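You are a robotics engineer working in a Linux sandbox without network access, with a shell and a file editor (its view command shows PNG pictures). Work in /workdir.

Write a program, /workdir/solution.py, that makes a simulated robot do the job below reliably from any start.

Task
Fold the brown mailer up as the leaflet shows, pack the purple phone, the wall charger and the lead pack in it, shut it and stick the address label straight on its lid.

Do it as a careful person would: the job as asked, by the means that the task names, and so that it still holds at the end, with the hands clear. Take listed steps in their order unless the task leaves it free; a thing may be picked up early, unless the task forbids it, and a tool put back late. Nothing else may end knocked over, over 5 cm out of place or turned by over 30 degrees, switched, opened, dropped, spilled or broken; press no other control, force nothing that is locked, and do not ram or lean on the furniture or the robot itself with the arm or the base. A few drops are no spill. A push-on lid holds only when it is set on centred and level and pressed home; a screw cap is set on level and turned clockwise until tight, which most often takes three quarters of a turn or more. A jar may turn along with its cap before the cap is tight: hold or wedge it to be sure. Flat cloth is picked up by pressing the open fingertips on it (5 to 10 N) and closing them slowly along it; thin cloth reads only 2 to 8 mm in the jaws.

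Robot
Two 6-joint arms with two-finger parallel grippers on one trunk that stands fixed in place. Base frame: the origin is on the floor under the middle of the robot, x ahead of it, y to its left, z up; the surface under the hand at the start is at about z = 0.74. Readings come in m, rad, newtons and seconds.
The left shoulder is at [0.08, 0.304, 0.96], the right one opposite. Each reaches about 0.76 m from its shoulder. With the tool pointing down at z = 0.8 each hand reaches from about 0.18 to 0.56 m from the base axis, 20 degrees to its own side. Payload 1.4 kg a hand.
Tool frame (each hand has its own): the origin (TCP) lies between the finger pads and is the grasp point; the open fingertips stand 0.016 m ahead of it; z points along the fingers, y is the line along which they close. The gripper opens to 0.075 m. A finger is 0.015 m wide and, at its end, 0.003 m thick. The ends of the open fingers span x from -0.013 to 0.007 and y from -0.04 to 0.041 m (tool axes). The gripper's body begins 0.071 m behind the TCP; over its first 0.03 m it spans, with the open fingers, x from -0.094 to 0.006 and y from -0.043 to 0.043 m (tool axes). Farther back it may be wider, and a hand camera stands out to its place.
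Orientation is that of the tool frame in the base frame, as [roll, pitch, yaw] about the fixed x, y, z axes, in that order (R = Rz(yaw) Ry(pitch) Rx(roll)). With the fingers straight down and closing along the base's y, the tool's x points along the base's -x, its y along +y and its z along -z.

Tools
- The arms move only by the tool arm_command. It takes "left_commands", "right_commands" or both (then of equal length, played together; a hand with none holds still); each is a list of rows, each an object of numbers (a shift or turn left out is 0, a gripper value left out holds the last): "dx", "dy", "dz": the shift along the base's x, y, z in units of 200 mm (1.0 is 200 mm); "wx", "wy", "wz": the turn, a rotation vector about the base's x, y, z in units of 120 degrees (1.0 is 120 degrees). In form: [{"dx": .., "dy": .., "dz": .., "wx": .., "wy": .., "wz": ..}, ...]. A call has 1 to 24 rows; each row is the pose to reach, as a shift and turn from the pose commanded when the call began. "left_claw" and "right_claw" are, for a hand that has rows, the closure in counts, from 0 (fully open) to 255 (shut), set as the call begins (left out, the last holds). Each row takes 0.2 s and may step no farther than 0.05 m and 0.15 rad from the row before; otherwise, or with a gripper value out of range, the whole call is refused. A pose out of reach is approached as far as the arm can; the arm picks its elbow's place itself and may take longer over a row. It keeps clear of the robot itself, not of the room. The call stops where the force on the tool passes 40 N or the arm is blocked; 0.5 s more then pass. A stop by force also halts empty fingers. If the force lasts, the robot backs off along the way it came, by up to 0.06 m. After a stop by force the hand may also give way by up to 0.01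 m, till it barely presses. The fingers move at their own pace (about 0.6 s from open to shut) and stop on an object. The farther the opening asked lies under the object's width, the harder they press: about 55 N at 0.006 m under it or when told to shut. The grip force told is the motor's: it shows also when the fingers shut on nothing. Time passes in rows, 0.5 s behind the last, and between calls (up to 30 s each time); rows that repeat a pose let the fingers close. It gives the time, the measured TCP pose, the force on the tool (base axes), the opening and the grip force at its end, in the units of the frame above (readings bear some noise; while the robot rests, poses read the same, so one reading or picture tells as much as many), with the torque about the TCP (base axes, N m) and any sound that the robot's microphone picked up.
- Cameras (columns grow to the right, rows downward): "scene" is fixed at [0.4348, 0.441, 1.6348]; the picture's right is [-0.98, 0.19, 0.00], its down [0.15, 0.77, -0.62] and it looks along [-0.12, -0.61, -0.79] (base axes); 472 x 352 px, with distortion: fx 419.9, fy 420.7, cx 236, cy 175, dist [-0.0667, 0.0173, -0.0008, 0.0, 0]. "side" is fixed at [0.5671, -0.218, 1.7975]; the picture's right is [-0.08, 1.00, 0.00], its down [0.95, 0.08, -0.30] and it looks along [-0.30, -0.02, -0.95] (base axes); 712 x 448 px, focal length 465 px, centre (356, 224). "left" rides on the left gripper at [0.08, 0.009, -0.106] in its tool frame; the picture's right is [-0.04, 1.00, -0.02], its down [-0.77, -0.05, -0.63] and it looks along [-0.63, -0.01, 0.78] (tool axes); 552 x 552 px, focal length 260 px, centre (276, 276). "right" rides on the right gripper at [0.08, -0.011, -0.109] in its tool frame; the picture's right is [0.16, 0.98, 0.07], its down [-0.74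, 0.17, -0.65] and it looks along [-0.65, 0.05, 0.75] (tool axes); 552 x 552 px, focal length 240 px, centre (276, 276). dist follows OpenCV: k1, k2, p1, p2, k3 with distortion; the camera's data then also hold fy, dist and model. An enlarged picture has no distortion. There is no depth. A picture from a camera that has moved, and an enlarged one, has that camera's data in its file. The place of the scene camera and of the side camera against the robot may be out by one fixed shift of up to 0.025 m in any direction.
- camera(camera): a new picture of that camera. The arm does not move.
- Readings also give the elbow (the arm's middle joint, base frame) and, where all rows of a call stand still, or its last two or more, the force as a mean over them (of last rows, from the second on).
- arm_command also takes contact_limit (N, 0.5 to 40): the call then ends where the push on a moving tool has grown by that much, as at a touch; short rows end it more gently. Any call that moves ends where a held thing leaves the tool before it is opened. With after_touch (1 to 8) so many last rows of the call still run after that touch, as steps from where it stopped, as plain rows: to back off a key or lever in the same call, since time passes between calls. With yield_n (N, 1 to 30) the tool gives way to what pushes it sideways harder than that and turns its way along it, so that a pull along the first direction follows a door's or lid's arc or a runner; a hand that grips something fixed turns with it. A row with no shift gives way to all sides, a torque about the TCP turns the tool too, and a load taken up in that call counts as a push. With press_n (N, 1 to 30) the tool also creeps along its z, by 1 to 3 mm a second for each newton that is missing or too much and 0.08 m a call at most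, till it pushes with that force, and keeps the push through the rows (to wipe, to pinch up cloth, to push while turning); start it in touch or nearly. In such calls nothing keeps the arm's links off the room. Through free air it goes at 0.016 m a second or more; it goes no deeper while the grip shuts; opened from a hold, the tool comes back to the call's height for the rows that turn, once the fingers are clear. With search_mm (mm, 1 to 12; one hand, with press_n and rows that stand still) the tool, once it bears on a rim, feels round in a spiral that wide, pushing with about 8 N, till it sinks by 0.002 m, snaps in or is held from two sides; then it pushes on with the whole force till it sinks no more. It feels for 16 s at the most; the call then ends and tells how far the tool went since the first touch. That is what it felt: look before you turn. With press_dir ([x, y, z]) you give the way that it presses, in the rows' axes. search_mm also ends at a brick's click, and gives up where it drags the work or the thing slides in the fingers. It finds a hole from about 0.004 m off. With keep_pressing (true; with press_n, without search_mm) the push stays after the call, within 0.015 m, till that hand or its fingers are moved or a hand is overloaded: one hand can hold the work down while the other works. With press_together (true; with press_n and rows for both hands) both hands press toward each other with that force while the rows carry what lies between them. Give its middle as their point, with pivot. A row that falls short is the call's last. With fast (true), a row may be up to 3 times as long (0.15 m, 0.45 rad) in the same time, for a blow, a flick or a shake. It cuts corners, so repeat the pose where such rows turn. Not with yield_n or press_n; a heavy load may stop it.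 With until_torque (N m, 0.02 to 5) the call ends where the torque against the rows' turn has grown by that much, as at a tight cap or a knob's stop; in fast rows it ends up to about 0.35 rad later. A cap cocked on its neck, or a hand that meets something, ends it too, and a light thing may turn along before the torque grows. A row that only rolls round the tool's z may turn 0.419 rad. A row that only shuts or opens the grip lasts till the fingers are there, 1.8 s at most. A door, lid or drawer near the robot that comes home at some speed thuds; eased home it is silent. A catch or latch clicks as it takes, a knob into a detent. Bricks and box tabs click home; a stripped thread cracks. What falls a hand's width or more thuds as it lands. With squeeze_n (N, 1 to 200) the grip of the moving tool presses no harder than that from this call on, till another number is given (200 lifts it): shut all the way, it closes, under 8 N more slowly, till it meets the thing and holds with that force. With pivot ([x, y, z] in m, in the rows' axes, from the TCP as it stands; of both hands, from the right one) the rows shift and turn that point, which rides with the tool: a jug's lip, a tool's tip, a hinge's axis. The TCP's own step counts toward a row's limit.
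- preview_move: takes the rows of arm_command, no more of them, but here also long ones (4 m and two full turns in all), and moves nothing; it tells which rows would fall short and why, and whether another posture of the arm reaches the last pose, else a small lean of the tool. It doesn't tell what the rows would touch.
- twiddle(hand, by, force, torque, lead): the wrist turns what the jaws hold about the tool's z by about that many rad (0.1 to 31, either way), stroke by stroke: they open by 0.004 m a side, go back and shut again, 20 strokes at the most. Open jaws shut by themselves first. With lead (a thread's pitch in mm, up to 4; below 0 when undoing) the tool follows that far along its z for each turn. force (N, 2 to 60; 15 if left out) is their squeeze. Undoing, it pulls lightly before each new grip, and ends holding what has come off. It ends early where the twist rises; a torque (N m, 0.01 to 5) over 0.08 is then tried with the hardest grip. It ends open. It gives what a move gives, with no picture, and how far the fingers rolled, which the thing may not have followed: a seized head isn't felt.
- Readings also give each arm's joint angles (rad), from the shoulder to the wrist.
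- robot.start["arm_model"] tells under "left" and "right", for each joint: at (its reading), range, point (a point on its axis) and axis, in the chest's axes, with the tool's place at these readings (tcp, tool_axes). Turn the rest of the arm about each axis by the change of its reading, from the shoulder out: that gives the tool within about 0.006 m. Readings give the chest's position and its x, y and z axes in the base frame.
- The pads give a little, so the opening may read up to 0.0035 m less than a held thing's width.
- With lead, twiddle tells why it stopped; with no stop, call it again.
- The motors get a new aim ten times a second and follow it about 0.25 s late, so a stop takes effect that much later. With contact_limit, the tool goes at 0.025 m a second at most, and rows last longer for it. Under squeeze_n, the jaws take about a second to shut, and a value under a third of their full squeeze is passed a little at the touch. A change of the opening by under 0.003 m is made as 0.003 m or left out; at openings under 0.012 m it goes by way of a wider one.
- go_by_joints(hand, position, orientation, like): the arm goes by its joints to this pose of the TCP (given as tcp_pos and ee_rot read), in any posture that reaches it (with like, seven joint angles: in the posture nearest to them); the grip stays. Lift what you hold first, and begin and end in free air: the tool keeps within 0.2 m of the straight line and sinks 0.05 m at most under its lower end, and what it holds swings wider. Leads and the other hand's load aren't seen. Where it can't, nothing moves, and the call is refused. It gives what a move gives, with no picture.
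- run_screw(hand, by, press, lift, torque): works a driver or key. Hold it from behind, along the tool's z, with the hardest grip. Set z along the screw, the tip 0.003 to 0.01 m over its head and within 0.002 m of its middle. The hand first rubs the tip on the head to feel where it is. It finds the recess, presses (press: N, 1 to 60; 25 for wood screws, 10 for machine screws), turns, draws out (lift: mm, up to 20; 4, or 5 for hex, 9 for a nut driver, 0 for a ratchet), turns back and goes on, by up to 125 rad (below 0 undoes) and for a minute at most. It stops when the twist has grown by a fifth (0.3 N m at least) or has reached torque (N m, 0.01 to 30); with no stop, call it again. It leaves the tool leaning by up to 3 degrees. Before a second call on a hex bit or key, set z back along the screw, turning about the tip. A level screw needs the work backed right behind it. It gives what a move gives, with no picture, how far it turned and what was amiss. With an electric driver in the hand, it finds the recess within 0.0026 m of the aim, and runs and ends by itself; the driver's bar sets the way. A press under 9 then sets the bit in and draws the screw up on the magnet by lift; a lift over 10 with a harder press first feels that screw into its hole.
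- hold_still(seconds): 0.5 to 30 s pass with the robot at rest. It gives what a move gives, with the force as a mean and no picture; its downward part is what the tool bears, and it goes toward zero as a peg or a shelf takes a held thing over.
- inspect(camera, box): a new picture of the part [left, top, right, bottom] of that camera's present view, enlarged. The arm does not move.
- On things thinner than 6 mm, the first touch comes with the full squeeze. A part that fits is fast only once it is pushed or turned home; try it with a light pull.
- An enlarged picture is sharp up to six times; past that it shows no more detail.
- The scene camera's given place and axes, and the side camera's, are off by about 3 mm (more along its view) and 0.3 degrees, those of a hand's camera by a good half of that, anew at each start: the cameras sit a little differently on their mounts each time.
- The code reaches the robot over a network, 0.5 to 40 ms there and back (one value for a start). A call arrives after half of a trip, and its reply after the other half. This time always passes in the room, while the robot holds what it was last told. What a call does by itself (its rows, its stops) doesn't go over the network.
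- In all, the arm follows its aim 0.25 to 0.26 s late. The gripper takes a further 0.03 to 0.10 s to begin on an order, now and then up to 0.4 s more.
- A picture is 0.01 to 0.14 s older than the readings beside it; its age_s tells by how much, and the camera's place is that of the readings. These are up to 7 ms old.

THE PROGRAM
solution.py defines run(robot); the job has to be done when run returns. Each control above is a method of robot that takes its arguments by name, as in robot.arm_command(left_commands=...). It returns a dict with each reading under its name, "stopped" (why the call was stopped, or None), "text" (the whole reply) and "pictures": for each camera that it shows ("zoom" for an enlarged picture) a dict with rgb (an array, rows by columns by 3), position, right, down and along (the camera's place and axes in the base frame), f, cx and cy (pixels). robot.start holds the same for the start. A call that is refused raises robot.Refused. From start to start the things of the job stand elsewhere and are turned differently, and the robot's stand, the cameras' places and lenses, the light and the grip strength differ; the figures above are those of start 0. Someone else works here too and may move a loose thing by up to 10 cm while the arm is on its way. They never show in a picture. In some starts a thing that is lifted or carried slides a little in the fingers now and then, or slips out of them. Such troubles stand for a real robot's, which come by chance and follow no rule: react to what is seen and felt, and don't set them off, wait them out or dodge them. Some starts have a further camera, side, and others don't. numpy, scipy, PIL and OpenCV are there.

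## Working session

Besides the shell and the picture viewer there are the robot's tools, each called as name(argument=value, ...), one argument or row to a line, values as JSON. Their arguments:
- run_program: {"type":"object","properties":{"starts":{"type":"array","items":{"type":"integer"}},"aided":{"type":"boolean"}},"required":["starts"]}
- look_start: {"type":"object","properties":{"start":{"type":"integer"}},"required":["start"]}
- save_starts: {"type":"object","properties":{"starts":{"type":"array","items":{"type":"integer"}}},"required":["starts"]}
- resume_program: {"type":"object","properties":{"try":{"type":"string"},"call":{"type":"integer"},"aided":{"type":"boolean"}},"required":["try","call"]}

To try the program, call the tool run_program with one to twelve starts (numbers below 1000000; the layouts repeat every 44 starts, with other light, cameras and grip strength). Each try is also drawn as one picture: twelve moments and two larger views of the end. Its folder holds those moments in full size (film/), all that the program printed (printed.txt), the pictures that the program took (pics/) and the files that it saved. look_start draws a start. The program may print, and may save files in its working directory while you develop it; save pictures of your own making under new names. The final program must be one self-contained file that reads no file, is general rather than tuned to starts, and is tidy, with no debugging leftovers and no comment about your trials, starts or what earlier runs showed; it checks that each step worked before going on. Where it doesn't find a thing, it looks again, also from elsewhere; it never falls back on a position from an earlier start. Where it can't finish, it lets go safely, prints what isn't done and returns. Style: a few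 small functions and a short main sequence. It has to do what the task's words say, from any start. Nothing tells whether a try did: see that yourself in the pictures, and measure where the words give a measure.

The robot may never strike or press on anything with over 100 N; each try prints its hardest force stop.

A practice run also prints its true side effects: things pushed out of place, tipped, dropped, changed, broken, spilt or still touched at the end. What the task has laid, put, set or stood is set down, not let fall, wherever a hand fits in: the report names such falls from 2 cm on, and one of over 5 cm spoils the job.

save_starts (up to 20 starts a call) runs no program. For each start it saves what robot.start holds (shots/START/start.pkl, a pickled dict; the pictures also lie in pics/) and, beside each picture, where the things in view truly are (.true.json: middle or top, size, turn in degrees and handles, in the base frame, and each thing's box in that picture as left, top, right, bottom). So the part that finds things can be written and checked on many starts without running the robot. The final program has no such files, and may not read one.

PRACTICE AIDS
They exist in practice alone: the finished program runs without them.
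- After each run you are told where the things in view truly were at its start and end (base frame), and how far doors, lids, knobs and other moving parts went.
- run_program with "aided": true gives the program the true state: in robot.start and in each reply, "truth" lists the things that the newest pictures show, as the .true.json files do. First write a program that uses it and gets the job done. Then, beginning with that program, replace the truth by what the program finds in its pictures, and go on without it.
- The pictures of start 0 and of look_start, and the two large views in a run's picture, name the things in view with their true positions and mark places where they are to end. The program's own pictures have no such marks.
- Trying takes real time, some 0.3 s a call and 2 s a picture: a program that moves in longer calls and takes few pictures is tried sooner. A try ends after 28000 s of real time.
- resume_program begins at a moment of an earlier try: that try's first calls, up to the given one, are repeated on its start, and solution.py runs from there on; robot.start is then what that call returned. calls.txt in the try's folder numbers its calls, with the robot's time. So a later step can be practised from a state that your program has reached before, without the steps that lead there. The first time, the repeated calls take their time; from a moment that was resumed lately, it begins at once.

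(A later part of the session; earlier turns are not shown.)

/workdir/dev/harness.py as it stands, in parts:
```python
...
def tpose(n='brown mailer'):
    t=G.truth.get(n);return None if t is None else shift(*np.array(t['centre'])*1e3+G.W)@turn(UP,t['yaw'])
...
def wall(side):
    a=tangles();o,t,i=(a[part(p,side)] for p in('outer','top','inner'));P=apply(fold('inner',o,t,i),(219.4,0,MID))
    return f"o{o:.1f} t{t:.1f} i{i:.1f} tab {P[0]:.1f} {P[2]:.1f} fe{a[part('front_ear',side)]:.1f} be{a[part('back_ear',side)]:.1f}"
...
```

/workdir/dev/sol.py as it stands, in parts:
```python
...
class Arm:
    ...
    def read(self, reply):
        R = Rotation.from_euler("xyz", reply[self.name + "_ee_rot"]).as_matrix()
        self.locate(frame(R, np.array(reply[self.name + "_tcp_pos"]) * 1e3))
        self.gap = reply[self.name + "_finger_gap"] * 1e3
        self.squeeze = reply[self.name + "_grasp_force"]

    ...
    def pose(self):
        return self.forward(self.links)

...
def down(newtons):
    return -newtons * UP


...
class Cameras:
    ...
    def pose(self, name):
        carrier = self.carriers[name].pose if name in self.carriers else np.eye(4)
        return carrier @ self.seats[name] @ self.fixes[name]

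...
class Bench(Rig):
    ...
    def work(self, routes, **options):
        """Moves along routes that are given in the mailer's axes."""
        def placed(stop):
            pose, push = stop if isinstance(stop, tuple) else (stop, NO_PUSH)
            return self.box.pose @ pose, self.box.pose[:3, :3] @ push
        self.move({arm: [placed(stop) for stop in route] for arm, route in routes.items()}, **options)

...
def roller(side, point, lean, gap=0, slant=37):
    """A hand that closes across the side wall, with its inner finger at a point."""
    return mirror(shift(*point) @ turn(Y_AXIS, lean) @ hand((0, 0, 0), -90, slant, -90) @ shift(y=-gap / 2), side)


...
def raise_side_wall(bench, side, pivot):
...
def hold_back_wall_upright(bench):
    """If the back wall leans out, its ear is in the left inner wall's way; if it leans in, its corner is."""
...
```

```bash
cd /workdir && ./last 338 335 380 111; echo; ./last 317 395 436 112
```

```text
#337 hold_back_9 LOOK9 [446 184 -90] : e-0 -1 -0 lbe+12 lt-6 li+6 q0.68 ~B90
#338 hold_back_8 |r g1/55 f0 0 -5 p115 56 36
#342 hold_back_9 LOOK10 [446 184 -90] : e-0 -0 -0 lbe+12 lt-6 li+5 q0.67 ~B88
#343 roll_in4 [447 184 -90] lt=102 li=14 |l g50/0 f-1 3 -5 p-67 -5 43
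#344 roll_in4 [447 184 -91] li=31 |l g50/0 f0 1 -3 p-71 -6 25
#345 roll_in4 [449 184 -92] li=41 |l g35/1 f-1 2 -3 p-75 -7 25
#346 roll_in4 [450 184 -92] li=53 |l g26/1 f0 2 -3 p-80 -6 24
 ! stopped in row 3 (left hand): the held thing left the tool
#348 roll_in4 [451 182 -92] lt=85 li=83 |l g16/3 f0 -2 3 p-86 -5 25
 ! stopped in row 3 (left hand): the held thing left the tool
#350 roll_in4 [450 181 -92] lt=74 li=104 |l g8/2 f-1 -1 3 p-89 -6 26
#351 roll_in4 |l g8/4 f-2 0 1 p-90 -7 26
#352 roll_in4 [450 184 -93] |l g8/2 f-2 -1 0 p-89 -7 26
#353 roll_in4 [449 184 -93] |l g8/3 f0 -1 0 p-88 -7 26
#354 roll_in4 |l g15/0 f-1 0 -2 p-93 -9 24
#355 roll_in5 |l g15/0 f0 0 0 p-92 -9 24
#356 roll_in5 |l g30/0 f0 0 1 p-94 -9 24
#357 roll_in5 |l g30/0 f0 0 0 p-94 -9 24
#358 roll_in6 |l g30/0 f0 -1 0 p-87 -7 89
#362 roll_in7 LOOK11 [449 184 -93] : e-1 0 0 lbe+7 lo+5 lt+16 li-15 q0.65 ~B87
#365 click_in6 |l g0/40 f0 0 0 p-88 -11 72
#366 click_in7 |l g0/40 f-1 1 -8 p-85 -17 61
#367 click_in8 [449 184 -92] |l g0/40 f0 0 -1 p-85 -9 90
#369 click_in6 |l g0/40 f0 0 -1 p-87 -1 70
#370 click_in7 |l g0/40 f0 1 -10 p-86 -6 61
#371 click_in8 [448 184 -92] |l g0/40 f0 0 1 p-87 1 89
#373 click_in6 |l g0/40 f0 0 1 p-89 -23 70
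#374 click_in7 |l g0/40 f-1 1 -11 p-88 -30 61
#375 click_in8 |l g0/40 f0 0 0 p-88 -24 88
#377 click_in6 |l g0/40 f0 0 -1 p-87 -11 70
#378 click_in7 |l g0/40 f0 1 -12 p-86 -15 61
#379 click_in8 [447 183 -91] |l g0/40 f0 0 1 p-89 -6 89
TROUBLE 379 the left side wall did not click in

#395 hold_back_8 |r g1/58 f-1 0 -5 p115 56 35
#399 hold_back_9 LOOK9 [386 45 -84] : e0 0 -1 lfe-4 lbe+9 q0.76 ~B87
#400 roll_in4 [386 46 -85] lo=88 lt=92 li=27 |l g50/0 f-1 1 -2 p-69 -2 43
#401 roll_in4 [387 46 -85] lt=100 li=36 |l g50/0 f-1 -1 1 p-72 0 25
#402 roll_in4 [389 47 -86] lo=90 lt=103 li=42 |l g35/0 f-1 1 -1 p-75 -3 24
#403 roll_in4 [389 46 -86] li=52 |l g28/0 f0 1 -3 p-79 -2 24
 ! stopped in row 4 (left hand): the held thing left the tool
#405 roll_in4 [389 45 -86] lt=83 li=86 |l g15/3 f0 -2 3 p-85 -1 24
 ! stopped in row 3 (left hand): the held thing left the tool
#407 roll_in4 [390 43 -86] lt=74 li=104 |l g9/0 f0 -1 2 p-88 -3 26
#408 roll_in4 [391 44 -87] |l g9/1 f-1 0 1 p-88 -4 27
#409 roll_in4 [390 46 -87] |l g9/1 f-2 -1 0 p-88 -4 27
#410 roll_in4 [390 46 -86] |l g9/0 f0 0 -1 p-87 -7 24
#411 roll_in4 [390 46 -87] |l g15/1 f-1 1 -2 p-91 -11 23
#412 roll_in5 |l g15/0 f0 1 -2 p-91 -12 22
#413 roll_in5 |l g30/0 f0 0 0 p-91 -11 22
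#414 roll_in5 |l g30/0 f0 1 -1 p-90 -11 22
#415 roll_in6 |l g30/0 f0 -1 1 p-88 -7 88
#419 roll_in7 LOOK10 [390 46 -87] : e0 -1 -0 lfe-8 lbe+6 lt+13 li-6 q0.72 ~B87
#422 click_in6 |l g0/43 f0 0 -1 p-87 -10 69
#423 click_in7 |l g0/43 f0 0 -7 p-87 -13 63
#424 click_in8 |l g0/42 f0 0 0 p-86 -7 92
#426 click_in6 |l g0/43 f0 0 0 p-87 1 70
#427 click_in7 |l g0/43 f0 1 -11 p-87 -3 63
#428 click_in8 |l g0/42 f0 0 0 p-86 3 89
#430 click_in6 |l g0/43 f0 0 0 p-87 -25 70
#431 click_in7 |l g0/42 f0 1 -11 p-87 -28 62
#432 click_in8 |l g0/43 f0 0 0 p-86 -22 89
#434 click_in6 |l g0/43 f0 0 -1 p-87 -9 71
#435 click_in7 |l g0/43 f0 1 -12 p-88 -14 62
#436 click_in8 |l g0/42 f0 0 1 p-87 -8 88
TROUBLE 436 the left side wall did not click in
```

```bash
cd /workdir && cat src/2_arms.py
```

```text
# ---------------------------------------------------------------- arms

JOINTS = [0, 1, 3, 4, 5, 6]
TIP = shift(z=16)
STIFFNESS = np.array([80, 80, 80, 10, 10, 10.0])
FRICTION = np.array([7, 4, 6, 9, 10, 10]) * 1e-3
FRICTION_PER_NM = np.array([0, 1.85, 2, 10, 8, 0]) * 1e-3
DROOP = np.array([0, -3, -3, 0, 0, 0]) * 1e-3
FLEX = np.array([0, 1, 1, 5, 1, 0]) * 1e-3
BACKLASH = np.array([4, 1.2, 0.5, 0.9, 1.1, 1.2]) * 1e-3
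LINK_MASS = np.array([1.4, 1.0, 0.45, 0.4, 0.7])
STRETCHED = np.array([0.005, 0.005, 0.55, 0.005, 0.005, 0.005])
PACE = np.array([1.6, 1.6, 1.2, 1, 1, 0.8])
BEAM = np.array([145, 440, 30])
NO_PUSH, NO_LOAD = np.zeros(3), np.zeros((0, 4))
# Ends of a call after which the move can go on: card that slips on a finger, or a pose that is all but reached.
HARMLESS = r"left the tool|short by 0\.0(0[0-6])? m and 0\.0([0-5]\d*)? rad"
# The hand as balls: x, y, z, radius.
FINGER = np.array([(x, r - 2, -h, r) for h, r, xs in ((3, 4, [0]), (20, 6, [0, -20]), (40, 8, [0, -20, -38]),
                                                      (66, 11, [-3, -28, -55, -82])) for x in xs])
PALM = np.array([(x, y, -89, 13) for x in (-84, -56, -28, -2) for y in (-35, 0, 35)]
                + [(-44, 0, z, 31) for z in (-120, -150, -182)]
                + [(10, 0, -122, 9), (45, 0, -122, 9), (84, 0, -126, 20)])


class Arm:
    """One arm. Poses are those of the point between the fingertips."""

    def __init__(self, start, name):
        model = start["arm_model"][name]
        chest = np.array(start["chest position"])
        self.name = name
        self.side = 1 if name == "right" else -1
        self.zero = np.array(model["at"])[JOINTS]
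        self.low, self.high = np.array(model["range"])[JOINTS].T
        self.points = (np.array(model["point"])[JOINTS] + chest) * 1e3
        self.axes = unit(np.array(model["axis"])[JOINTS])
        axes = Rotation.from_matrix(np.array(model["tool_axes"]).T).as_matrix()
        self.tool = frame(axes, (np.array(model["tcp"]) + chest) * 1e3) @ TIP
        self.offsets, self.mount = np.zeros(6), np.eye(4)
        self.read(start)
        self.sent, self.adrift = self.tcp, False
        self.aim = self.wanted = self.q
        self.way, self.push = np.zeros(6), NO_PUSH
        self.load, self.source = NO_LOAD, None

    def read(self, reply):
        R = Rotation.from_euler("xyz", reply[self.name + "_ee_rot"]).as_matrix()
        self.locate(frame(R, np.array(reply[self.name + "_tcp_pos"]) * 1e3))
        self.gap = reply[self.name + "_finger_gap"] * 1e3
        self.squeeze = reply[self.name + "_grasp_force"]

    def locate(self, tcp):
        self.tcp, self.q = tcp, self.inverse(tcp @ TIP)[0]

    def chain(self, q):
        """The tip's pose by the joint angles, with each joint's axis and a point on it."""
        R, p, axes, points = np.eye(3), np.zeros(3), [], []
        for axis, point, angle in zip(self.axes, self.points, q - self.zero):
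            axes.append(R @ axis)
            points.append(R @ point + p)
            R = R @ rot(axis * angle)
            p = points[-1] - R @ point
        return frame(R, p) @ self.tool, np.array(axes), np.array(points)

    def inverse(self, pose):
        """Joint angles for a tip pose, with the elbow up, and by how much it is out of reach."""
        wrist = apply(pose, (-44, 0, -182.3)) - (60, -300.1 * self.side, 960)
        heading = np.arctan2(wrist[1], wrist[0])
        axes = rot(-heading * UP) @ pose[:3, :3]
        pitch, swivel = np.arctan2(axes[0, 2], axes[2, 2]) % (2 * np.pi), -np.arcsin(np.clip(axes[1, 2], -1, 1))
        roll = (rot(pitch * Y_AXIS) @ rot(swivel * X_AXIS)).T @ axes[:, 0]
        out, up = norm(wrist[:2]) - 20 - 74 * np.sin(pitch), wrist[2] - 74 * np.cos(pitch)
        span = np.clip(np.hypot(out, up), 20, 510)
        elbow = np.arccos((span ** 2 - 264 ** 2 - 252.3 ** 2) / (2 * 264 * 252.3))
        shoulder = np.arctan2(out, up) - np.arctan2(252.3 * np.sin(elbow), 264 + 252.3 * np.cos(elbow))
        elbow += 0.2404
        q = (self.side * heading, shoulder, elbow, pitch - shoulder - elbow,
             np.pi / 2 + self.side * swivel, self.side * np.arctan2(roll[1], roll[0]))
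        return np.array(q), np.hypot(out, up) - 510

    def levers(self, q):
        """Torque on each joint for a force at the tip."""
        M, axes, points = self.chain(q)
        return np.cross(axes, M[:3, 3] - points) * 1e-3

    def weight(self, q):
        """Torque of the arm's own weight on each joint."""
        M, axes, p = self.chain(q)
        centres = np.array([*(p[1:4] + p[2:5]) / 2, p[5], apply(M, (-44, 0, -116))])
        borne = np.triu(np.tile(LINK_MASS, (6, 1)), -1)
        moments = borne @ centres - borne.sum(1)[:, None] * p
        return 9.81e-3 * (moments[:, 0] * axes[:, 1] - moments[:, 1] * axes[:, 0])

    def sag(self, q, way=0):
        """What load and play add to the motors' angles."""
        return FLEX * self.weight(q) - BACKLASH * way

    @property
    def links(self):
        return self.q + self.sag(self.q, np.clip((self.aim - self.q) / 0.008, -1, 1))

    def forward(self, links):
        return self.mount @ self.chain(links + self.offsets)[0]

    @property
    def pose(self):
        return self.forward(self.links)

    @property
    def goal(self):
        return self.forward(self.wanted + self.sag(self.wanted))

    @property
    def force(self):
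        """What the fingertips press with, by how far the joints fall short."""
        scale = 1 / (STIFFNESS * (FRICTION + FRICTION_PER_NM * np.abs(self.weight(self.q))))
        torque = STIFFNESS * (self.wanted - self.q)
        return self.push + np.linalg.lstsq(self.levers(self.q) * scale[:, None], torque * scale, rcond=None)[0]

    def solve(self, goal):
        """Motor angles for a true pose, and about how many mm of reach are to spare."""
        q, miss = self.inverse(inv(self.mount) @ goal)
        q = q - self.offsets - self.sag(q)
        return q, min(-miss, 200 * np.minimum(q - self.low, self.high - q).min())

    def posture(self, goal):
        """Motor angles for a true pose; at the end of its reach the hand gives up a little of its tilt."""
        def miss(angles):
            return offset(self.forward(angles + self.sag(angles)), goal) * np.repeat([1, 40], 3)

        q, spare = self.solve(goal)
        if spare < 0:
            bounds = self.low + STRETCHED, self.high - 0.005
            q = least_squares(miss, np.clip(q, *bounds), bounds=bounds, method="dogbox", max_nfev=12).x
            require(norm(miss(q)) < 9, f"the {self.name} hand is {-spare:.0f} mm short of its goal")
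        return q

    def balls(self, q, gap, as_read=False):
        """Centres and radii of balls that fill the hand and the arm: truly, or as the controller has them."""
        M, _, p = self.chain(q if as_read else q + self.offsets)
        finger = FINGER + (0, gap / 2, 0, 0)
        parts = np.vstack([finger, finger * (1, -1, 1, 1), PALM, self.load])
        centres = np.vstack([apply(M, parts[:, :3]), p[4], np.linspace(p[3], p[2], 6), np.linspace(p[2], p[1], 6)[1:4]])
        radii = np.r_[parts[:, 3], 42, 42, 32, 32, 36, 45, 50, 40, 36, 36]
        return centres if as_read else apply(self.mount, centres), radii

    def command(self, q, push):
        """The TCP pose to send so that the soft, sticky joints come to q and press with push."""
        levers = self.levers(q)
        torque = levers @ push
        self.way = np.clip(self.way + (q - self.wanted) / 0.002 + levers @ (push - self.push) / 0.2, -1, 1)
        band = FRICTION + FRICTION_PER_NM * np.abs(self.weight(q) - torque) + BACKLASH
        aim = q + 0.9 * band * self.way + DROOP + torque / STIFFNESS
        self.wanted, self.push = q, push
        self.aim = np.clip(aim, self.low + 0.005, self.high - 0.005)
        return self.chain(self.aim)[0] @ inv(TIP)


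def hand(point, camera, lean=0.0, toward=0.0):
    """Fingers down at a point, the camera's side at one azimuth, the wrist leaning toward another."""
    return shift(*point) @ turn((-sin(toward), cos(toward), 0), lean) @ turn(UP, camera) @ turn(X_AXIS, 180)


def down(newtons):
    return -newtons * UP


def off_body(points):
    """Distance from the beam that carries the arms, or from the post on it."""
    beam = norm(np.maximum(np.abs(points - (0, 0, 820)) - BEAM, 0), axis=1)
    return np.minimum(beam, norm(points[:, :2] + (60, 0), axis=1) - 70)


def curve(start, end, bows, step):
    """Joint angles along a smooth path that bows away from the straight one."""
    knots = np.linspace(start, end, 4) + np.vstack([np.zeros(6), bows, np.zeros(6)])
    count = 4 + int(norm(np.diff(knots, axis=0) * PACE, axis=1).sum() / step)
    t = (1 - np.cos(np.pi * np.arange(1, count + 1) / count)) / 2
    return np.array([(1 - t) ** 3, 3 * t * (1 - t) ** 2, 3 * t * t * (1 - t), t ** 3]).T @ knots


def way_out(arm, clearance):
    """Joint angles along the short straight way that best backs a hand off what it is close to."""
    ends = [arm.solve(shift(*35 * unit(np.array(way))) @ arm.goal)[0] for way in product((-1, 0, 1), repeat=3) if any(way)]
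    return max((np.linspace(arm.wanted, end, 4) for end in ends), key=lambda path: sum(map(clearance, path)))


class Rig:
    """Both arms, moved along joint paths."""

    def __init__(self, robot):
        self.robot = robot
        self.left, self.right = self.arms = [Arm(robot.start, name) for name in ("left", "right")]
        self.table = 740.0
        self.clicks = 0

    def arm(self, side):
        return self.arms[side > 0]

    def take(self, reply):
        self.clicks += reply["text"].count("click")
        for arm in self.arms:
            arm.read(reply)

    def restate(self, arm, tcp):
        """Sends the commanded pose outright: rows only count from the last one, which a stop changes."""
        arm.sent, angles = tcp, Rotation.from_matrix(tcp[:3, :3]).as_euler("xyz")
        with suppress(self.robot.Refused):
            self.take(self.robot.go_by_joints(hand=arm.name, position=list(tcp[:3, 3] / 1e3),
                                              orientation=list(angles), like=list(np.insert(arm.q, 2, 0))))

    def send(self, poses, options):
        """One call with these TCP poses; returns how many were done, and why not all."""
        for arm in poses:
            steps = [offset(arm.sent, pose) / np.repeat([200, rad(120)], 3) for pose in poses[arm]]
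            options[arm.name + "_commands"] = [dict(zip("dx dy dz wx wy wz".split(), s.tolist())) for s in steps]
        reply = self.robot.arm_command(fast=True, **options)
        self.take(reply)
        problem = reply["stopped"] or "".join(re.findall(".*out of reach.*", reply["text"]))
        done = int([*re.findall(r"row (\d+)", problem), len(steps)][0])
        for arm in self.arms:
            if "now the measured one" in reply["text"]:
                arm.sent, arm.adrift = arm.tcp, True
            elif arm in poses:
                arm.sent, arm.adrift = poses[arm][done - 1], arm.adrift or bool(problem)
                if problem and not re.search(HARMLESS, problem):
                    self.restate(arm, arm.tcp)
        return done - bool(reply["stopped"]), problem

    def play(self, paths, settle=1, gap=None, **options):
        """Runs, for each arm, a list of (joint angles, push); the fingers go to the gap as it begins."""
        count = max(map(len, paths.values())) + settle
        for arm in paths:
            if gap is not None:
                options[arm.name + "_claw"] = int(round(255 * (1 - min(gap, 75) / 75)))
            if not arm.push.any():
                arm.way = np.clip(arm.way + (arm.wanted - arm.q) / 0.002, -1, 1)
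        first, breaks = 0, 0
        while first < count:
            rows = range(first, min(first + 24, count))
            poses = {arm: [arm.command(*path[min(i, len(path) - 1)]) for i in rows] for arm, path in paths.items()}
            done, problem = self.send(poses, options)
            first, breaks = first + done, breaks + bool(problem)
            if problem and "left the tool" in problem:
                paths = {arm: paths.get(arm, [(arm.wanted, arm.push)]) for arm in self.arms}
            if breaks > 3 or problem and not re.search(HARMLESS, problem):
                for arm in self.arms:
                    if arm.adrift:
                        arm.wanted, arm.aim, arm.push = arm.q, arm.q, NO_PUSH
                raise Trouble(problem)

    def move(self, routes, speed=80.0, settle=1, **options):
        """Straight lines through poses, or (pose, push) pairs; the arms keep in step."""
        paths = {arm: [] for arm in routes}
        last = {arm: (arm.goal, arm.push) for arm in routes}
        for i in range(max(map(len, routes.values()))):
            stops = {arm: route[min(i, len(route) - 1)] for arm, route in routes.items()}
            stops = {arm: stop if isinstance(stop, tuple) else (stop, NO_PUSH) for arm, stop in stops.items()}
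            count = 1
            for arm, (pose, push) in stops.items():
                way = offset(last[arm][0], pose)
                joints = np.abs(arm.solve(pose)[0] - arm.solve(last[arm][0])[0]).max()
                count = max(count, max(norm(way[:3]), 80 * joints) / (0.2 * speed), norm(way[3:]) / 0.15,
                            norm(push - last[arm][1]) / 3)
            for (arm, (pose, push)), t in product(stops.items(), np.linspace(0, 1, int(np.ceil(count)) + 1)[1:]):
                paths[arm].append((arm.posture(between(last[arm][0], pose, t)), last[arm][1] * (1 - t) + push * t))
            last = stops
        self.play(paths, settle, **options)

    def grip(self, gap, *arms, settle=2, **options):
        self.play({arm: [(arm.wanted, arm.push)] for arm in arms}, settle, gap, **options)

    def grip_card(self, *arms):
        self.grip(0, *arms)
        require(min(arm.gap for arm in arms) > 0.45, "the fingers missed the card")

    def room(self, arm, gap, obstacles):
        """A function that tells by how much a posture stays clear of everything."""
        things = cKDTree(obstacles)
        other = self.arm(-arm.side)
        others, widths = other.balls(other.q, other.gap)

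        def clearance(q):
            if (q < arm.low - 0.04).any() or (q > arm.high + 0.04).any():
                return -100
            centres, radii = arm.balls(q, gap)
            arms = (norm(centres[:, None] - others, axis=2) - widths).min(1) - 15
            free = [things.query(centres)[0], centres[:, 2] - self.table, off_body(centres) - 20, arms]
            shoulder = norm(centres[:-9] - arm.points[1], axis=1) - radii[:-9] - 85
            return min((np.min(free, 0) - radii).min(), shoulder.min())
        return clearance

    def swing(self, arm, goal, obstacles, gap=None):
        """Through free air, by the joints and round whatever is in the way."""
        if arm.adrift:
            self.restate(arm, arm.sent)
            arm.adrift = False
        clearance = self.room(arm, max(arm.gap, gap or 0), obstacles)
        lead = way_out(arm, clearance) if clearance(arm.wanted) < 18 else [arm.wanted]
        start, end = lead[-1], arm.posture(goal)
        ends = np.array([clearance(start), clearance(end)]) - 2
        random, least = np.random.default_rng(0), np.inf
        for spread in np.linspace(0, 1, 150):
            bows = spread * (random.normal(0, 0.8, (2, 6)) / PACE + (0, -0.5, -0.3, 0, 0, 0))
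            path = curve(start, end, bows, 0.07)
            needed = np.minimum((ends + 40 * norm((path[:, None] - (start, end)) * PACE, axis=2)).min(1), 30)
            lack = max(need - clearance(q) for q, need in zip(path, needed))
            if lack < least:
                least, best = lack, bows
            if least <= 10 * spread:
                break
        require(least <= 25, f"the {arm.name} arm finds no free way")
        cramped = len(lead) > 1 and gap is not None and abs(gap - arm.gap) > 2
        self.play({arm: [(q, NO_PUSH) for q in (*lead[1:], *curve(start, end, best, 0.17))]}, 2, None if cramped else gap)
        require(apart(arm.pose, arm.goal) < 30, f"the {arm.name} arm is held up")
        if cramped:
            self.grip(gap, arm, settle=1)
```

```bash
cd /workdir && cat dev/harness.py; ./show roller wall_press
```

```text
# dev harness: logging against the truth, state saving for resumes
import sys,os,re,pickle,glob,time,copy,traceback
import numpy as np,sol
from sol import *
np.set_printoptions(precision=1,suppress=True,linewidth=220)
TN={'front':'front wall','back':'back wall','lid':'lid','tuck':'tuck flap','wing':'%s lid wing','outer':'%s outer wall','top':'%s wall top','inner':'%s inner wall','front_ear':'%s front ear','back_ear':'%s back ear'}
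AB={'front':'F','back':'B','lid':'L','tuck':'T','wing':'w','outer':'o','top':'t','inner':'i','front_ear':'fe','back_ear':'be'}
NAMES=[None]+['brown mailer '+TN[p].replace('%s','right' if s>0 else 'left') for p,s in PARTS[1:]]
SHORT=[None]+[('' if p in SPINE else 'r' if s>0 else 'l')+AB[p] for p,s in PARTS[1:]]
class G:sights=[];peek=();cheat=True;calls=0;pics=0;truth={};stamp={};shown=np.zeros(len(PARTS));W=np.zeros(3);t=0;key=None;bench=None;verbose=True;looks=[];states={}
def tpose(n='brown mailer'):
    t=G.truth.get(n);return None if t is None else shift(*np.array(t['centre'])*1e3+G.W)@turn(UP,t['yaw'])
def tangles():return np.array([0]+[G.truth.get(n,{}).get('now',0) for n in NAMES[1:]],float)
def fmt(v):return ' '.join(f'{x:.0f}' for x in v)
def tstate():
    a=tangles();m=G.truth.get('brown mailer')
    if not m:return ''
    o=f"[{fmt(tpose()[:2,3])} {m['yaw']:.0f}"+(f" t{m['tilt']}" if m.get('tilt',0)>1 else '')+'] '
    for i in range(1,len(a)):
        if abs(a[i]-G.shown[i])>2.5:o+=f'{SHORT[i]}={a[i]:.0f} ';G.shown[i]=a[i]
    return o
def where():
    f=[f for f in traceback.extract_stack() if f.filename.endswith('sol.py') and f.lineno>STEP0];return '.'.join(x.name[:9] for x in f[-2:-1])+(f"/{f[-1].name[:10]}{f[-1].lineno-getattr(getattr(sol,f[-1].name,None),'__code__',tpose.__code__).co_firstlineno}" if f else '')
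STEP0=sol.locate_blank.__code__.co_firstlineno
def key(r):return (r['t'],*r['left_tcp_pos'],*r['right_tcp_pos'])
class Robot:
    def __init__(s,r):s.r=r;s.start=r.start;s.Refused=r.Refused;s.note(r.start)
    def note(s,r):
        for t in r.get('truth',[]):
            o=G.truth.get(t['name'])
            if o and 'mailer' not in t['name'] and norm(np.subtract(o['centre'],t['centre']))>(.0015 if 'label' in t['name'] else .006) and not re.search('carry|label|rake',where()):print('MOVED',G.calls,t['name'],fmt(np.subtract(t['centre'],o['centre'])*1e3)) if 'label' in t['name'] else print(f"#{G.calls} moved",t['name'],fmt(np.array(t['centre'])*1e3+G.W))
        for t in r.get('truth',[]):G.truth[t['name']]=t;G.stamp[t['name']]=G.calls
        if 't' in r:G.t=r['t'];G.key=key(r);G.moved=G.calls
    def __getattr__(s,k):
        def f(**o):
            G.calls+=1;r=getattr(s.r,k)(**o);s.note(r)
            for p in r.get('pictures',{}).values():p['n']=G.pics;G.pics+=1
            if k not in('inspect','camera'):
                for l in r['text'].split('\n'):
                    if not re.match(r'(stops so far|t:|left_|right_|chest|(left|right) joints allow)',l):print('  !',re.sub(r'.*arm can: ','reach: ',l)[:130])
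            return r
        return f
def wrap(owner,name):
    def deco(g):
        f=getattr(owner,name);setattr(owner,name,lambda *a,**k:g(f,*a,**k))
    return deco
@wrap(View,'__init__')
def _(f,self,picture,pose,tint,balls):
    f(self,picture,pose,tint,balls);self.args=({k:v for k,v in picture.items() if k!='rgb'},pose,tint,balls)
def peek(b):
    # dev only: an extra picture to refresh the truth
    if G.peek and b.box and any(p in where() for p in G.peek):b.cameras.look(b.cameras.fixed[-1],b.box.points())
@wrap(Rig,'play')
def _(f,self,paths,*a,**k):
    arms=list(paths)
    try:f(self,paths,*a,**k)
    finally:
        if self.mat is not None and 'label' not in where():
            for x,p in paths.items():
                m=min((self.fixtures.query(c)[0]-r).min() for q,_ in p for c,r in[x.balls(q,x.gap)])
                if m<8:print(f'NEAR {G.calls} {where()} {m:.0f}')
        peek(self);old=G.__dict__.get('line');s=tstate();free=any(x.name=='swing' for x in traceback.extract_stack());G.line=s.split(']')[0]+'] '
        if G.verbose and self.box and not(free and s==old):
            print(f"#{G.calls} {where()}{' go' if free else ''} {s[len(old):] if old and s.startswith(old) else s}"+''.join(f"|{a.name[0]} g{a.gap:.0f}/{a.squeeze:.0f} f{fmt(self.box.pose[:3,:3].T@a.force)} p{fmt(apply(inv(self.box.pose if tpose() is None else tpose()),a.pose[:3,3]))}" for a in arms).replace('-0 ','0 '))
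def keep(kind,views,**o):
    G.looks.append(dict(kind=kind,views=[v.args for v in views],truth=copy.deepcopy(G.truth),fresh={n for n,c in G.stamp.items() if c>G.calls-len(views)},W=G.W,call=G.calls,where=where(),**o));pickle.dump(G.looks,open('looks.pkl','wb'))
def boxerr(box,fresh):
    if 'brown mailer' not in G.truth:return f'[{fmt(box.pose[:2,3])} {yaw(box.pose):.0f}] {fmt(box.angles[1:])}'
    T=tpose();e=box.angles-tangles()
    return (f"e{fmt(box.pose[:2,3]-T[:2,3])} {(yaw(box.pose)-yaw(T)+180)%360-180:.0f} " if 'brown mailer' in fresh else '')+' '.join(f'{SHORT[i]}{e[i]:+.0f}' for i in range(1,len(e)) if abs(e[i])>4 and NAMES[i] in fresh)
if hasattr(Mailer,'track'):
  @wrap(Mailer,'track')
  def _(f,self,views,*a):
    keep('track',views,box=(self.pose,self.angles.copy()),args=a);t=time.process_time();r=f(self,views,*a)
    print(f"#{G.calls} {where()} LOOK{len(G.looks)-1} {tstate()}: {boxerr(self,G.looks[-1]['fresh'])} q{r:.2f} ~"+' '.join(f'{SHORT[i]}{self.angles[i]:.0f}' for i in range(1,len(PARTS)) if NAMES[i] not in G.looks[-1]['fresh'] and abs(self.angles[i]-G.shown[i])>4),end='')
    fresh=G.looks[-1]['fresh']
    if G.cheat and 'brown mailer' in fresh:
        T=shift(*tpose()[:2,3],a[0])@turn(UP,yaw(tpose()));A=np.where([n in fresh for n in NAMES],tangles(),self.angles)
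        if apart(T,self.pose)>8 or r<.3:self.pose=T;r=1;print(' CHEAT',end='')
        self.angles=np.where(np.abs(A-self.angles)>5,A,self.angles)
    print();return r
@wrap(Bench,'overview')
def _(f,self,**k):
    v=f(self,**k);keep('overview',v,table=self.table,box=self.box and (self.box.pose,self.box.angles));return v
ITN={'phone':('purple phone',90),'lead pack':('lead pack',0),'charger':('wall charger',0),'label':('address label',0)}
def iterr(n,P):
    T=tpose(ITN[n][0])
    return fmt([*P[:2,3],yaw(P)]) if T is None else 'e'+fmt([*apply(inv(P),T[:3,3])[:2],(yaw(P)-yaw(T)-ITN[n][1]+90)%180-90])
@wrap(sol,'find_item')
def _(f,views,name,*a):
    s,P=f(views,name,*a);keep('item',views,name=name,pose=P);print(f"#{G.calls} ITEM{len(G.looks)-1} {name[:5]} {s:.2f} {iterr(name,P)}");return s,P
@wrap(sol,"find_label")
def _(f,views,*a):
    s,P=f(views,*a);keep('label',views,pose=P);print(f"#{G.calls} LABEL{len(G.looks)-1} {s:.2f} {iterr('label',P)}");return s,P
@wrap(sol,'calibrate')
def _(f,cameras,sightings,blank):
    B,e=f(cameras,sightings,blank);G.W=np.zeros(3);T=tpose()
    if T is not None:G.W=B[:3,3]+(0,0,.8)-T[:3,3]
    print('cal',len(e),f'{np.median(e):.1f} {e.max():.1f} W',G.W);return B,e
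def save(bench,name):
    r=bench.robot;bench.robot=None;G.states[G.key]=(name,G.moved,G.W,copy.deepcopy(G.truth),pickle.dumps(bench));bench.robot=r;pickle.dump(G.states,open('state.pkl','wb'))
def load(data,robot):
    b=pickle.loads(data);b.robot=robot
    return b
def begin(robot):
    sys.stdout=open('log.txt','w',buffering=1);now=robot.start;robot=Robot(robot)
    if now['t']==0:
        if re.search(r'start2\d\d$',os.getcwd()):now['pictures'].pop('side',0)
        b=Bench(robot)
        for p in b.cameras.first.values():p['rgb']=np.zeros(p['rgb'].shape[:2]+(0,))
        return b
    st=re.search(r'start(\d+)',os.getcwd()).group(1);far=lambda k:np.abs(np.subtract(k,key(now)))@[1,*[300]*6];best=9e9
    for f in sorted(glob.glob(f'/workdir/runs/*_start{st}/looks.pkl')+glob.glob(f'/workdir/runs/*_start{st}/new'))[::-1]:
        f=os.path.dirname(f)+'/state.pkl'
        if not os.path.exists(f):continue
        d=pickle.load(open(f,'rb'));k=min(d,key=far);best=min(best,far(k))
        if far(k)<4:
            name,G.calls,G.W,tr,data=d[k];G.moved=G.calls;G.truth={**tr,**G.truth};print('resumed',f.split('/')[-2],name,G.calls,round(far(k),2));b=load(data,robot);b.take(now);return b
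    raise SystemExit(f'NO STATE {best}')
PREP='calibrate_on_blank;map_room;find_items;plan_spots'
ALL='PREP;bring_blank;raise_front_wall;raise_back_wall;fold_left_side;fold_right_side;pack;fold_wings;fold_tuck;shut_lid;stick_label'
def steps(robot,text):
    text=text.replace('ALL',ALL).replace('PREP',PREP);b=begin(robot);open('new','w')
    try:
        for s in text.split(';'):
            s=s.strip();name,*args=s.split(' ',1);t=time.time()
            eval(f"{name}(b,{''.join(args)})",vars(sol),dict(b=b));save(b,s);print(f'== #{G.moved} {s} t{G.t:.0f} {tstate()}')
    except Trouble as e:print('TROUBLE',G.moved,e);save(b,'trouble')
    except Exception:print(traceback.format_exc()[-700:])
def views_of(run,look):
    fs=sorted((f for f in glob.glob(f'/workdir/runs/{run}/pics/*.png') if '/000_' not in f),key=lambda f:int(os.path.basename(f).split('_')[0]))
    return [View(dict(p,rgb=cv2.imread(fs[p['n']])[:,:,::-1]),*a) for p,*a in look['views']]
def looks_of(run):return pickle.load(open(f'/workdir/runs/{run}/looks.pkl','rb'))
def load(data,robot):
    b=pickle.loads(data);b.robot=robot
    for k,v in dict(labelled=False).items():b.__dict__.setdefault(k,v)
    for a in b.arms:a.__dict__.setdefault('source',None)
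    return b
def verdict():
    if 'brown mailer' not in G.truth:return
    B=inv(tpose());o=[]
    for n in('purple phone','lead pack','wall charger','address label'):
        if n in G.truth:P=B@tpose(n);o.append(f"{n.split()[-1][:5]} {fmt([*P[:3,3],yaw(P)])}"+(f" t{G.truth[n]['tilt']}" if G.truth[n].get('tilt',0)>3 else ''))
    print('END',f't{G.t:.0f}',' | '.join(o),'|',fmt(tangles()[1:]))
def JOBS(b,first=0,last=9):
    # the real main sequence, with a saved state after each step
    def logged(f):
        def g(b):
            try:f(b)
            except (Trouble,b.robot.Refused):print('TROUBLE in',f.__name__,G.moved,end=' ');save(b,'trouble');raise
            save(b,f.__name__);print(f'== #{G.moved} {f.__name__} t{G.t:.0f} {tstate()}')
        return g
    for name,fs in list(JOB.items())[first:last]:
        if not achieve(b,tuple(map(logged,fs))):print('GAVE UP',name);break
    verdict()
sol.JOBS=JOBS
_load=load
def load(data,robot):
    b=_load(data,robot)
    if b.box:b.box.__dict__.setdefault('latched',b.__dict__.get('latched',[]))
    return b
@wrap(sol,'calibrate')
def _(f,cameras,sightings,blank):
    r=cameras.rig.robot;cameras.rig.robot=None
    pickle.dump((cameras,sightings,blank,G.__dict__.get('sights')),open(f'cal{G.calls}.pkl','wb'));cameras.rig.robot=r;G.sights=[]
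    return f(cameras,sightings,blank)
@wrap(sol,'fit_blank')
def _(f,view,pose):
    P=f(view,pose);G.sights.append((view.args,pose,P,[(a.q,a.aim,a.wanted) for a in G.bench.arms] if G.bench else None));return P
@wrap(sol,'locate_blank')
def _(f,b):
    G.bench=b;return f(b)
def EXP(b,name):
    exec(open(f'/workdir/dev/{name}.py').read(),{**globals(),**vars(sol),'bench':b,'G':G})
sol.EXP=EXP
def wall(side):
    a=tangles();o,t,i=(a[part(p,side)] for p in('outer','top','inner'));P=apply(fold('inner',o,t,i),(219.4,0,MID))
    return f"o{o:.1f} t{t:.1f} i{i:.1f} tab {P[0]:.1f} {P[2]:.1f} fe{a[part('front_ear',side)]:.1f} be{a[part('back_ear',side)]:.1f}"
_views_of=views_of
def views_of(run,look):
    # older runs saved a bare tint
    look=dict(look,views=[(p,P,t if isinstance(t,tuple) else(t,None),b) for p,P,t,b in look['views']]);V=_views_of(run,look)
    for v in V:
        if v.mat is None:m=v.shows('mat')>.5;z=chroma_of(v.tones[m]);z=z[abs(z)>.25];v.mat=np.median(z.real)+1j*np.median(z.imag) if len(z)>99 else None
    return V
_load2=load
def load(data,robot):
    b=_load2(data,robot);C=b.cameras
    if not hasattr(C,'palettes'):C.palettes={n:(t,None) for n,t in C.tints.items()}
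    return b
def roller(side, point, lean, gap=0, slant=37):
    """A hand that closes across the side wall, with its inner finger at a point."""
    return mirror(shift(*point) @ turn(Y_AXIS, lean) @ hand((0, 0, 0), -90, slant, -90) @ shift(y=-gap / 2), side)

def wall_press(side, y, height):
    """Shut fingers whose ends lie across the rolled wall's top."""
    return mirror(hand((88, y, height), 0, 8, -90), side)
```

```bash
cd /workdir && cat src/6_bench.py
```

```text
# ---------------------------------------------------------------- the work place

ASIDE = {"lean": 0, "spread": 400}
STANCES = ({}, {"lean": 28, "spread": 160}, ASIDE)


class Bench(Rig):
    """The robot with what it knows of its work place."""

    def __init__(self, robot):
        super().__init__(robot)
        self.cameras = Cameras(self)
        self.box = self.label = self.mat = self.holder = None
        self.items, self.spots, self.packed, self.labelled = {}, {}, [], False
        self.fixtures = cKDTree(np.vstack([block(shift(400, 0, self.table + 70), 500, 1200, 0),
                                           block(shift(590, 0, self.table + 200), 0, 1200, 300)]))

    def item_points(self, but=None):
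        return [block(pose, *ITEMS[name][1:]) for name, pose in self.items.items() if name != but]

    def standing(self):
        """What stands up from the table."""
        points = self.box.points()
        return np.vstack([self.fixtures.data, points[points[:, 2] > self.table + 20]])

    def obstacles(self):
        return np.vstack([self.fixtures.data, *self.item_points()] + ([self.box.points()] if self.box else []))

    def ease(self, arm, pose, gap=0, newtons=0, things=None):
        """How many mm a pose, pressing down with a force, has to spare: of reach and of room."""
        q, spare = arm.solve(pose)
        if spare < -30:
            return spare
        centres, radii = arm.balls(q, gap)
        aimed = arm.balls(np.clip(q + arm.levers(q) @ down(newtons) / STIFFNESS, arm.low, arm.high), gap, True)[0]
        free = np.minimum((things or self.fixtures).query(centres)[0] - 5, off_body(aimed) - 20)
        return min(spare, (free - radii).min())

    def inside_mat(self, points):
        """How far points lie inside the mat's edge."""
        return (MAT / 2 - np.abs(apply(inv(self.mat), points)[..., :2])).min(-1)

    def go(self, arm, goal, gap=None):
        self.swing(arm, goal, self.obstacles(), gap)

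    def work(self, routes, **options):
        """Moves along routes that are given in the mailer's axes."""
        def placed(stop):
            pose, push = stop if isinstance(stop, tuple) else (stop, NO_PUSH)
            return self.box.pose @ pose, self.box.pose[:3, :3] @ push
        self.move({arm: [placed(stop) for stop in route] for arm, route in routes.items()}, **options)

    def approach(self, goals, gap):
        """Brings hands to poses in the mailer's axes, and follows it if it has moved meanwhile."""
        for _ in range(3):
            before = self.box.pose
            for arm, goal in goals.items():
                self.go(arm, before @ goal, gap)
            self.measure()
            if apart(before, self.box.pose) < 20:
                return
        raise Trouble("the mailer does not stay put")

    def release(self, *arms, gap=30, retreat=50):
        """Lets go and draws back along the fingers, or more steeply where the reach ends."""
        def way_back(arm):
            ends = [shift(z=retreat * rise) @ arm.goal @ back(retreat * (1 - rise)) for rise in (0, 0.4, 0.8)]
            return [max(ends + [arm.goal], key=lambda end: min(self.ease(arm, end, gap), 5) - 8 * (apart(end, arm.goal) < 1))]
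        self.move({arm: [arm.pose] for arm in arms}, settle=0)
        self.grip(max(gap, *(arm.gap + 14 for arm in arms)), *arms, squeeze_n=200)
        self.move({arm: way_back(arm) for arm in arms}, settle=0)
        if self.holder in arms:
            self.holder = None

    def stand_by(self, *arms, lean=12, spread=250):
        """Takes arms up and aside, to where their cameras overlook the table."""
        for arm in arms or self.arms:
            goal = hand((290, -spread * arm.side, 995 + 2.5 * lean), 180 + 25 * arm.side, lean, 180)
            if apart(arm.goal, goal) > 5:
                self.go(arm, goal, 20)

    def overview(self, afar=False, **stance):
        self.stand_by(**stance)
        return self.cameras.views(block(shift(450, -80, self.table), 750, 1100, 0), afar)

    def measure(self, side=0, **expected):
        """Fits the mailer to new pictures.

        expected gives the angles that some hinges should have by now, on one side or both;
        several angles stand for the ways in which a step may have ended.
        """
        box = self.box
        guesses = np.tile(box.angles, (max(map(np.size, expected.values()), default=1), 1))
        for panel, each in product(expected, [side] if side else [1, -1]):
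            guesses[:, part(panel, each)] = expected[panel]
        views = self.cameras.views(np.vstack([Mailer(box.pose, guess).points() for guess in guesses]))
        require(box.track(views, self.table, guesses), "the mailer was lost from sight")


def locate_blank(bench):
    for stance in STANCES:
        score, pose = max((find_blank(view, bench.table) for view in bench.overview(**stance)), key=lambda f: f[0])
        if score > 1.1:
            return pose
    raise Trouble("the flat mailer was not found")


def sight_blank(cameras, name, blank):
    """Where a camera is against the blank, or None; its colours are balanced on the card."""
    view = cameras.look(name, apply(blank, BLANK) if name in cameras.fixed else None)
    card, mat = (points[view.sees(points)] for points in (apply(blank, BLANK), apply(blank, ROUND_BLANK)))
    if min(len(card), len(mat)) < 100:
        return None
    view.paint(view.palette(card, mat)[0], None)
    seen = fit_blank(view, blank)
    if seen is not None:
        cameras.palettes[name] = view.palette(*(apply(seen @ inv(blank), points) for points in (card, mat)))
        return inv(seen) @ view.pose


def calibrate_on_blank(bench):
    """Looks at the flat blank from many sides to learn where the hands and cameras truly are."""
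    cameras, blank, sightings = bench.cameras, locate_blank(bench), []
    before = {name: sight_blank(cameras, name, blank) for name in cameras.fixed}
    views = bench.overview(afar=True)
    bench.fixtures = cKDTree(np.vstack([bench.fixtures.data, find_leaflet(views, find_mat(views, bench.table)[1])]))
    for arm in bench.arms:
        target = (blank @ BLANK_MIDDLE)[:3, 3]
        for pose in sighting_poses(bench, arm, cameras.seats[arm.name], target, bench.obstacles()):
            with suppress(Trouble):
                bench.go(arm, pose, 4)
            eye = sight_blank(cameras, arm.name, blank)
            if eye is not None:
                sightings.append((arm, arm.links, eye))
        bench.stand_by(arm)
    blank, misfits = calibrate(cameras, sightings, blank) if sightings else (blank, [])
    good = [arm for (arm, _, _), misfit in zip(sightings, misfits) if misfit < 3]
    require(min(map(good.count, bench.arms)) > 5, "the arms could not be calibrated")
    cameras.trusted = list(cameras.carriers)
    for name in cameras.fixed:
        eye = sight_blank(cameras, name, blank)
        if eye is not None:
            require(before[name] is None or apart(inv(before[name]), inv(eye)) < 12, "the mailer has been moved")
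            cameras.fixes[name] = inv(cameras.seats[name]) @ blank @ eye
            cameras.trusted.append(name)
    bench.box, bench.table = Mailer(blank), blank[2, 3]


def map_room(bench):
    """Finds the mat and the label, and notes what must not be touched: the feeder and the leaflet behind the mat."""
    views = bench.overview(lean=0)
    for stance in STANCES:
        views += bench.overview(**stance)
        mat_score, mat = find_mat(views, bench.table)
        feeder_score, about = find_feeder(views, mat)
        score, label = find_label(views, about, 170)
        if mat_score > 0.3 and feeder_score > 1 and score > (0.4 if stance is ASIDE else 0.7):
            feeder = block(label @ shift(0, 41, -LABEL_HEIGHT / 2), 120, 118, LABEL_HEIGHT)
            bench.mat, bench.label = mat, label
            bench.fixtures = cKDTree(np.vstack([feeder, block(label, 60, 85, 0), find_leaflet(views, mat)]))
            return
    raise Trouble("the mat and the label were not found")


def spot_item(bench, views, name, cells, before):
    """Seeks a thing on the mat, else beside it near where it was; notes its pose and returns whether it was found."""
    cells = cells * LEVEL + (bench.table + 8) * UP
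    free = distance(cells, np.vstack([bench.fixtures.data, *bench.item_points(but=name)])) > 15
    score, pose = find_item(views, name, cells, free & (bench.inside_mat(cells) > -10), "thing")
    found = score > 0.35
    if before is not None and not (found and bench.inside_mat(pose[:3, 3]) > -5):
        score, pose = find_item(views, name, cells, free & (norm(cells - before[:3, 3], axis=2) < 125))
        found = score > (0.15 if name == "phone" else 0.4)
    if found:
        bench.items[name] = pose
    return found


def find_items(bench):
    """Finds the things that are still to be packed."""
    views, before, cells = [], bench.items, cells_about(bench.mat, *MAT + 300, 3)
    for stance in STANCES:
        views += bench.overview(**stance)
        bench.items = {}
        missing = [name for name in ITEMS
                   if name not in bench.packed and not spot_item(bench, views, name, cells, before.get(name))]
        bench.items = before | bench.items
        if not missing:
            return
    raise Trouble("not found: " + ", ".join(missing))
```

```bash
cd /workdir && cat > dev/x1.py <<'E'
G.verbose=False;arm=bench.left;side=-1
raise_side_wall(bench,-1,219);hold_back_wall_upright(bench)
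for gap,pt,lean,f in ROLLING:
    bench.work({arm:[(roller(side,pt,lean,0,41),down(f))]},speed=30,settle=3,gap=gap)
print(wall(side))
E
cat > dev/xr.py <<'E'
G.verbose=False;arm=bench.arm(side)
def rep(n):
    P=inv(tpose())@arm.pose
    print(n,wall(side),f'g{arm.gap:.1f}/{arm.squeeze:.0f} p{fmt(P[:3,3])} y',np.round(np.degrees(P[:3,1]))[1:],fmt(bench.box.pose[:3,:3].T@arm.force),f't{G.t:.0f}')
for gap,pt,lean,f in SEQ:
    bench.work({arm:[(roller(side,pt,lean,0,41),down(f))]},speed=30,settle=3,gap=gap);rep((gap,pt[0],pt[2],lean,f))
E
cat > dev/x2.py <<'E'
side=-1
SEQ=[(17,(86,2,26),-5,0),(11,(88,2,27),-3,0),(7.5,(89,2,27),-2,0),(4.4,(89,2,27),-2,0),(7.6,(89,2,27),-2,0),(11,(89,2,27),-2,0),(17,(89,2,27),0,0)]
exec(open('/workdir/dev/xr.py').read())
E
./do "EXP 'x1';EXP 'x2'"
```

```text
(no output)
```

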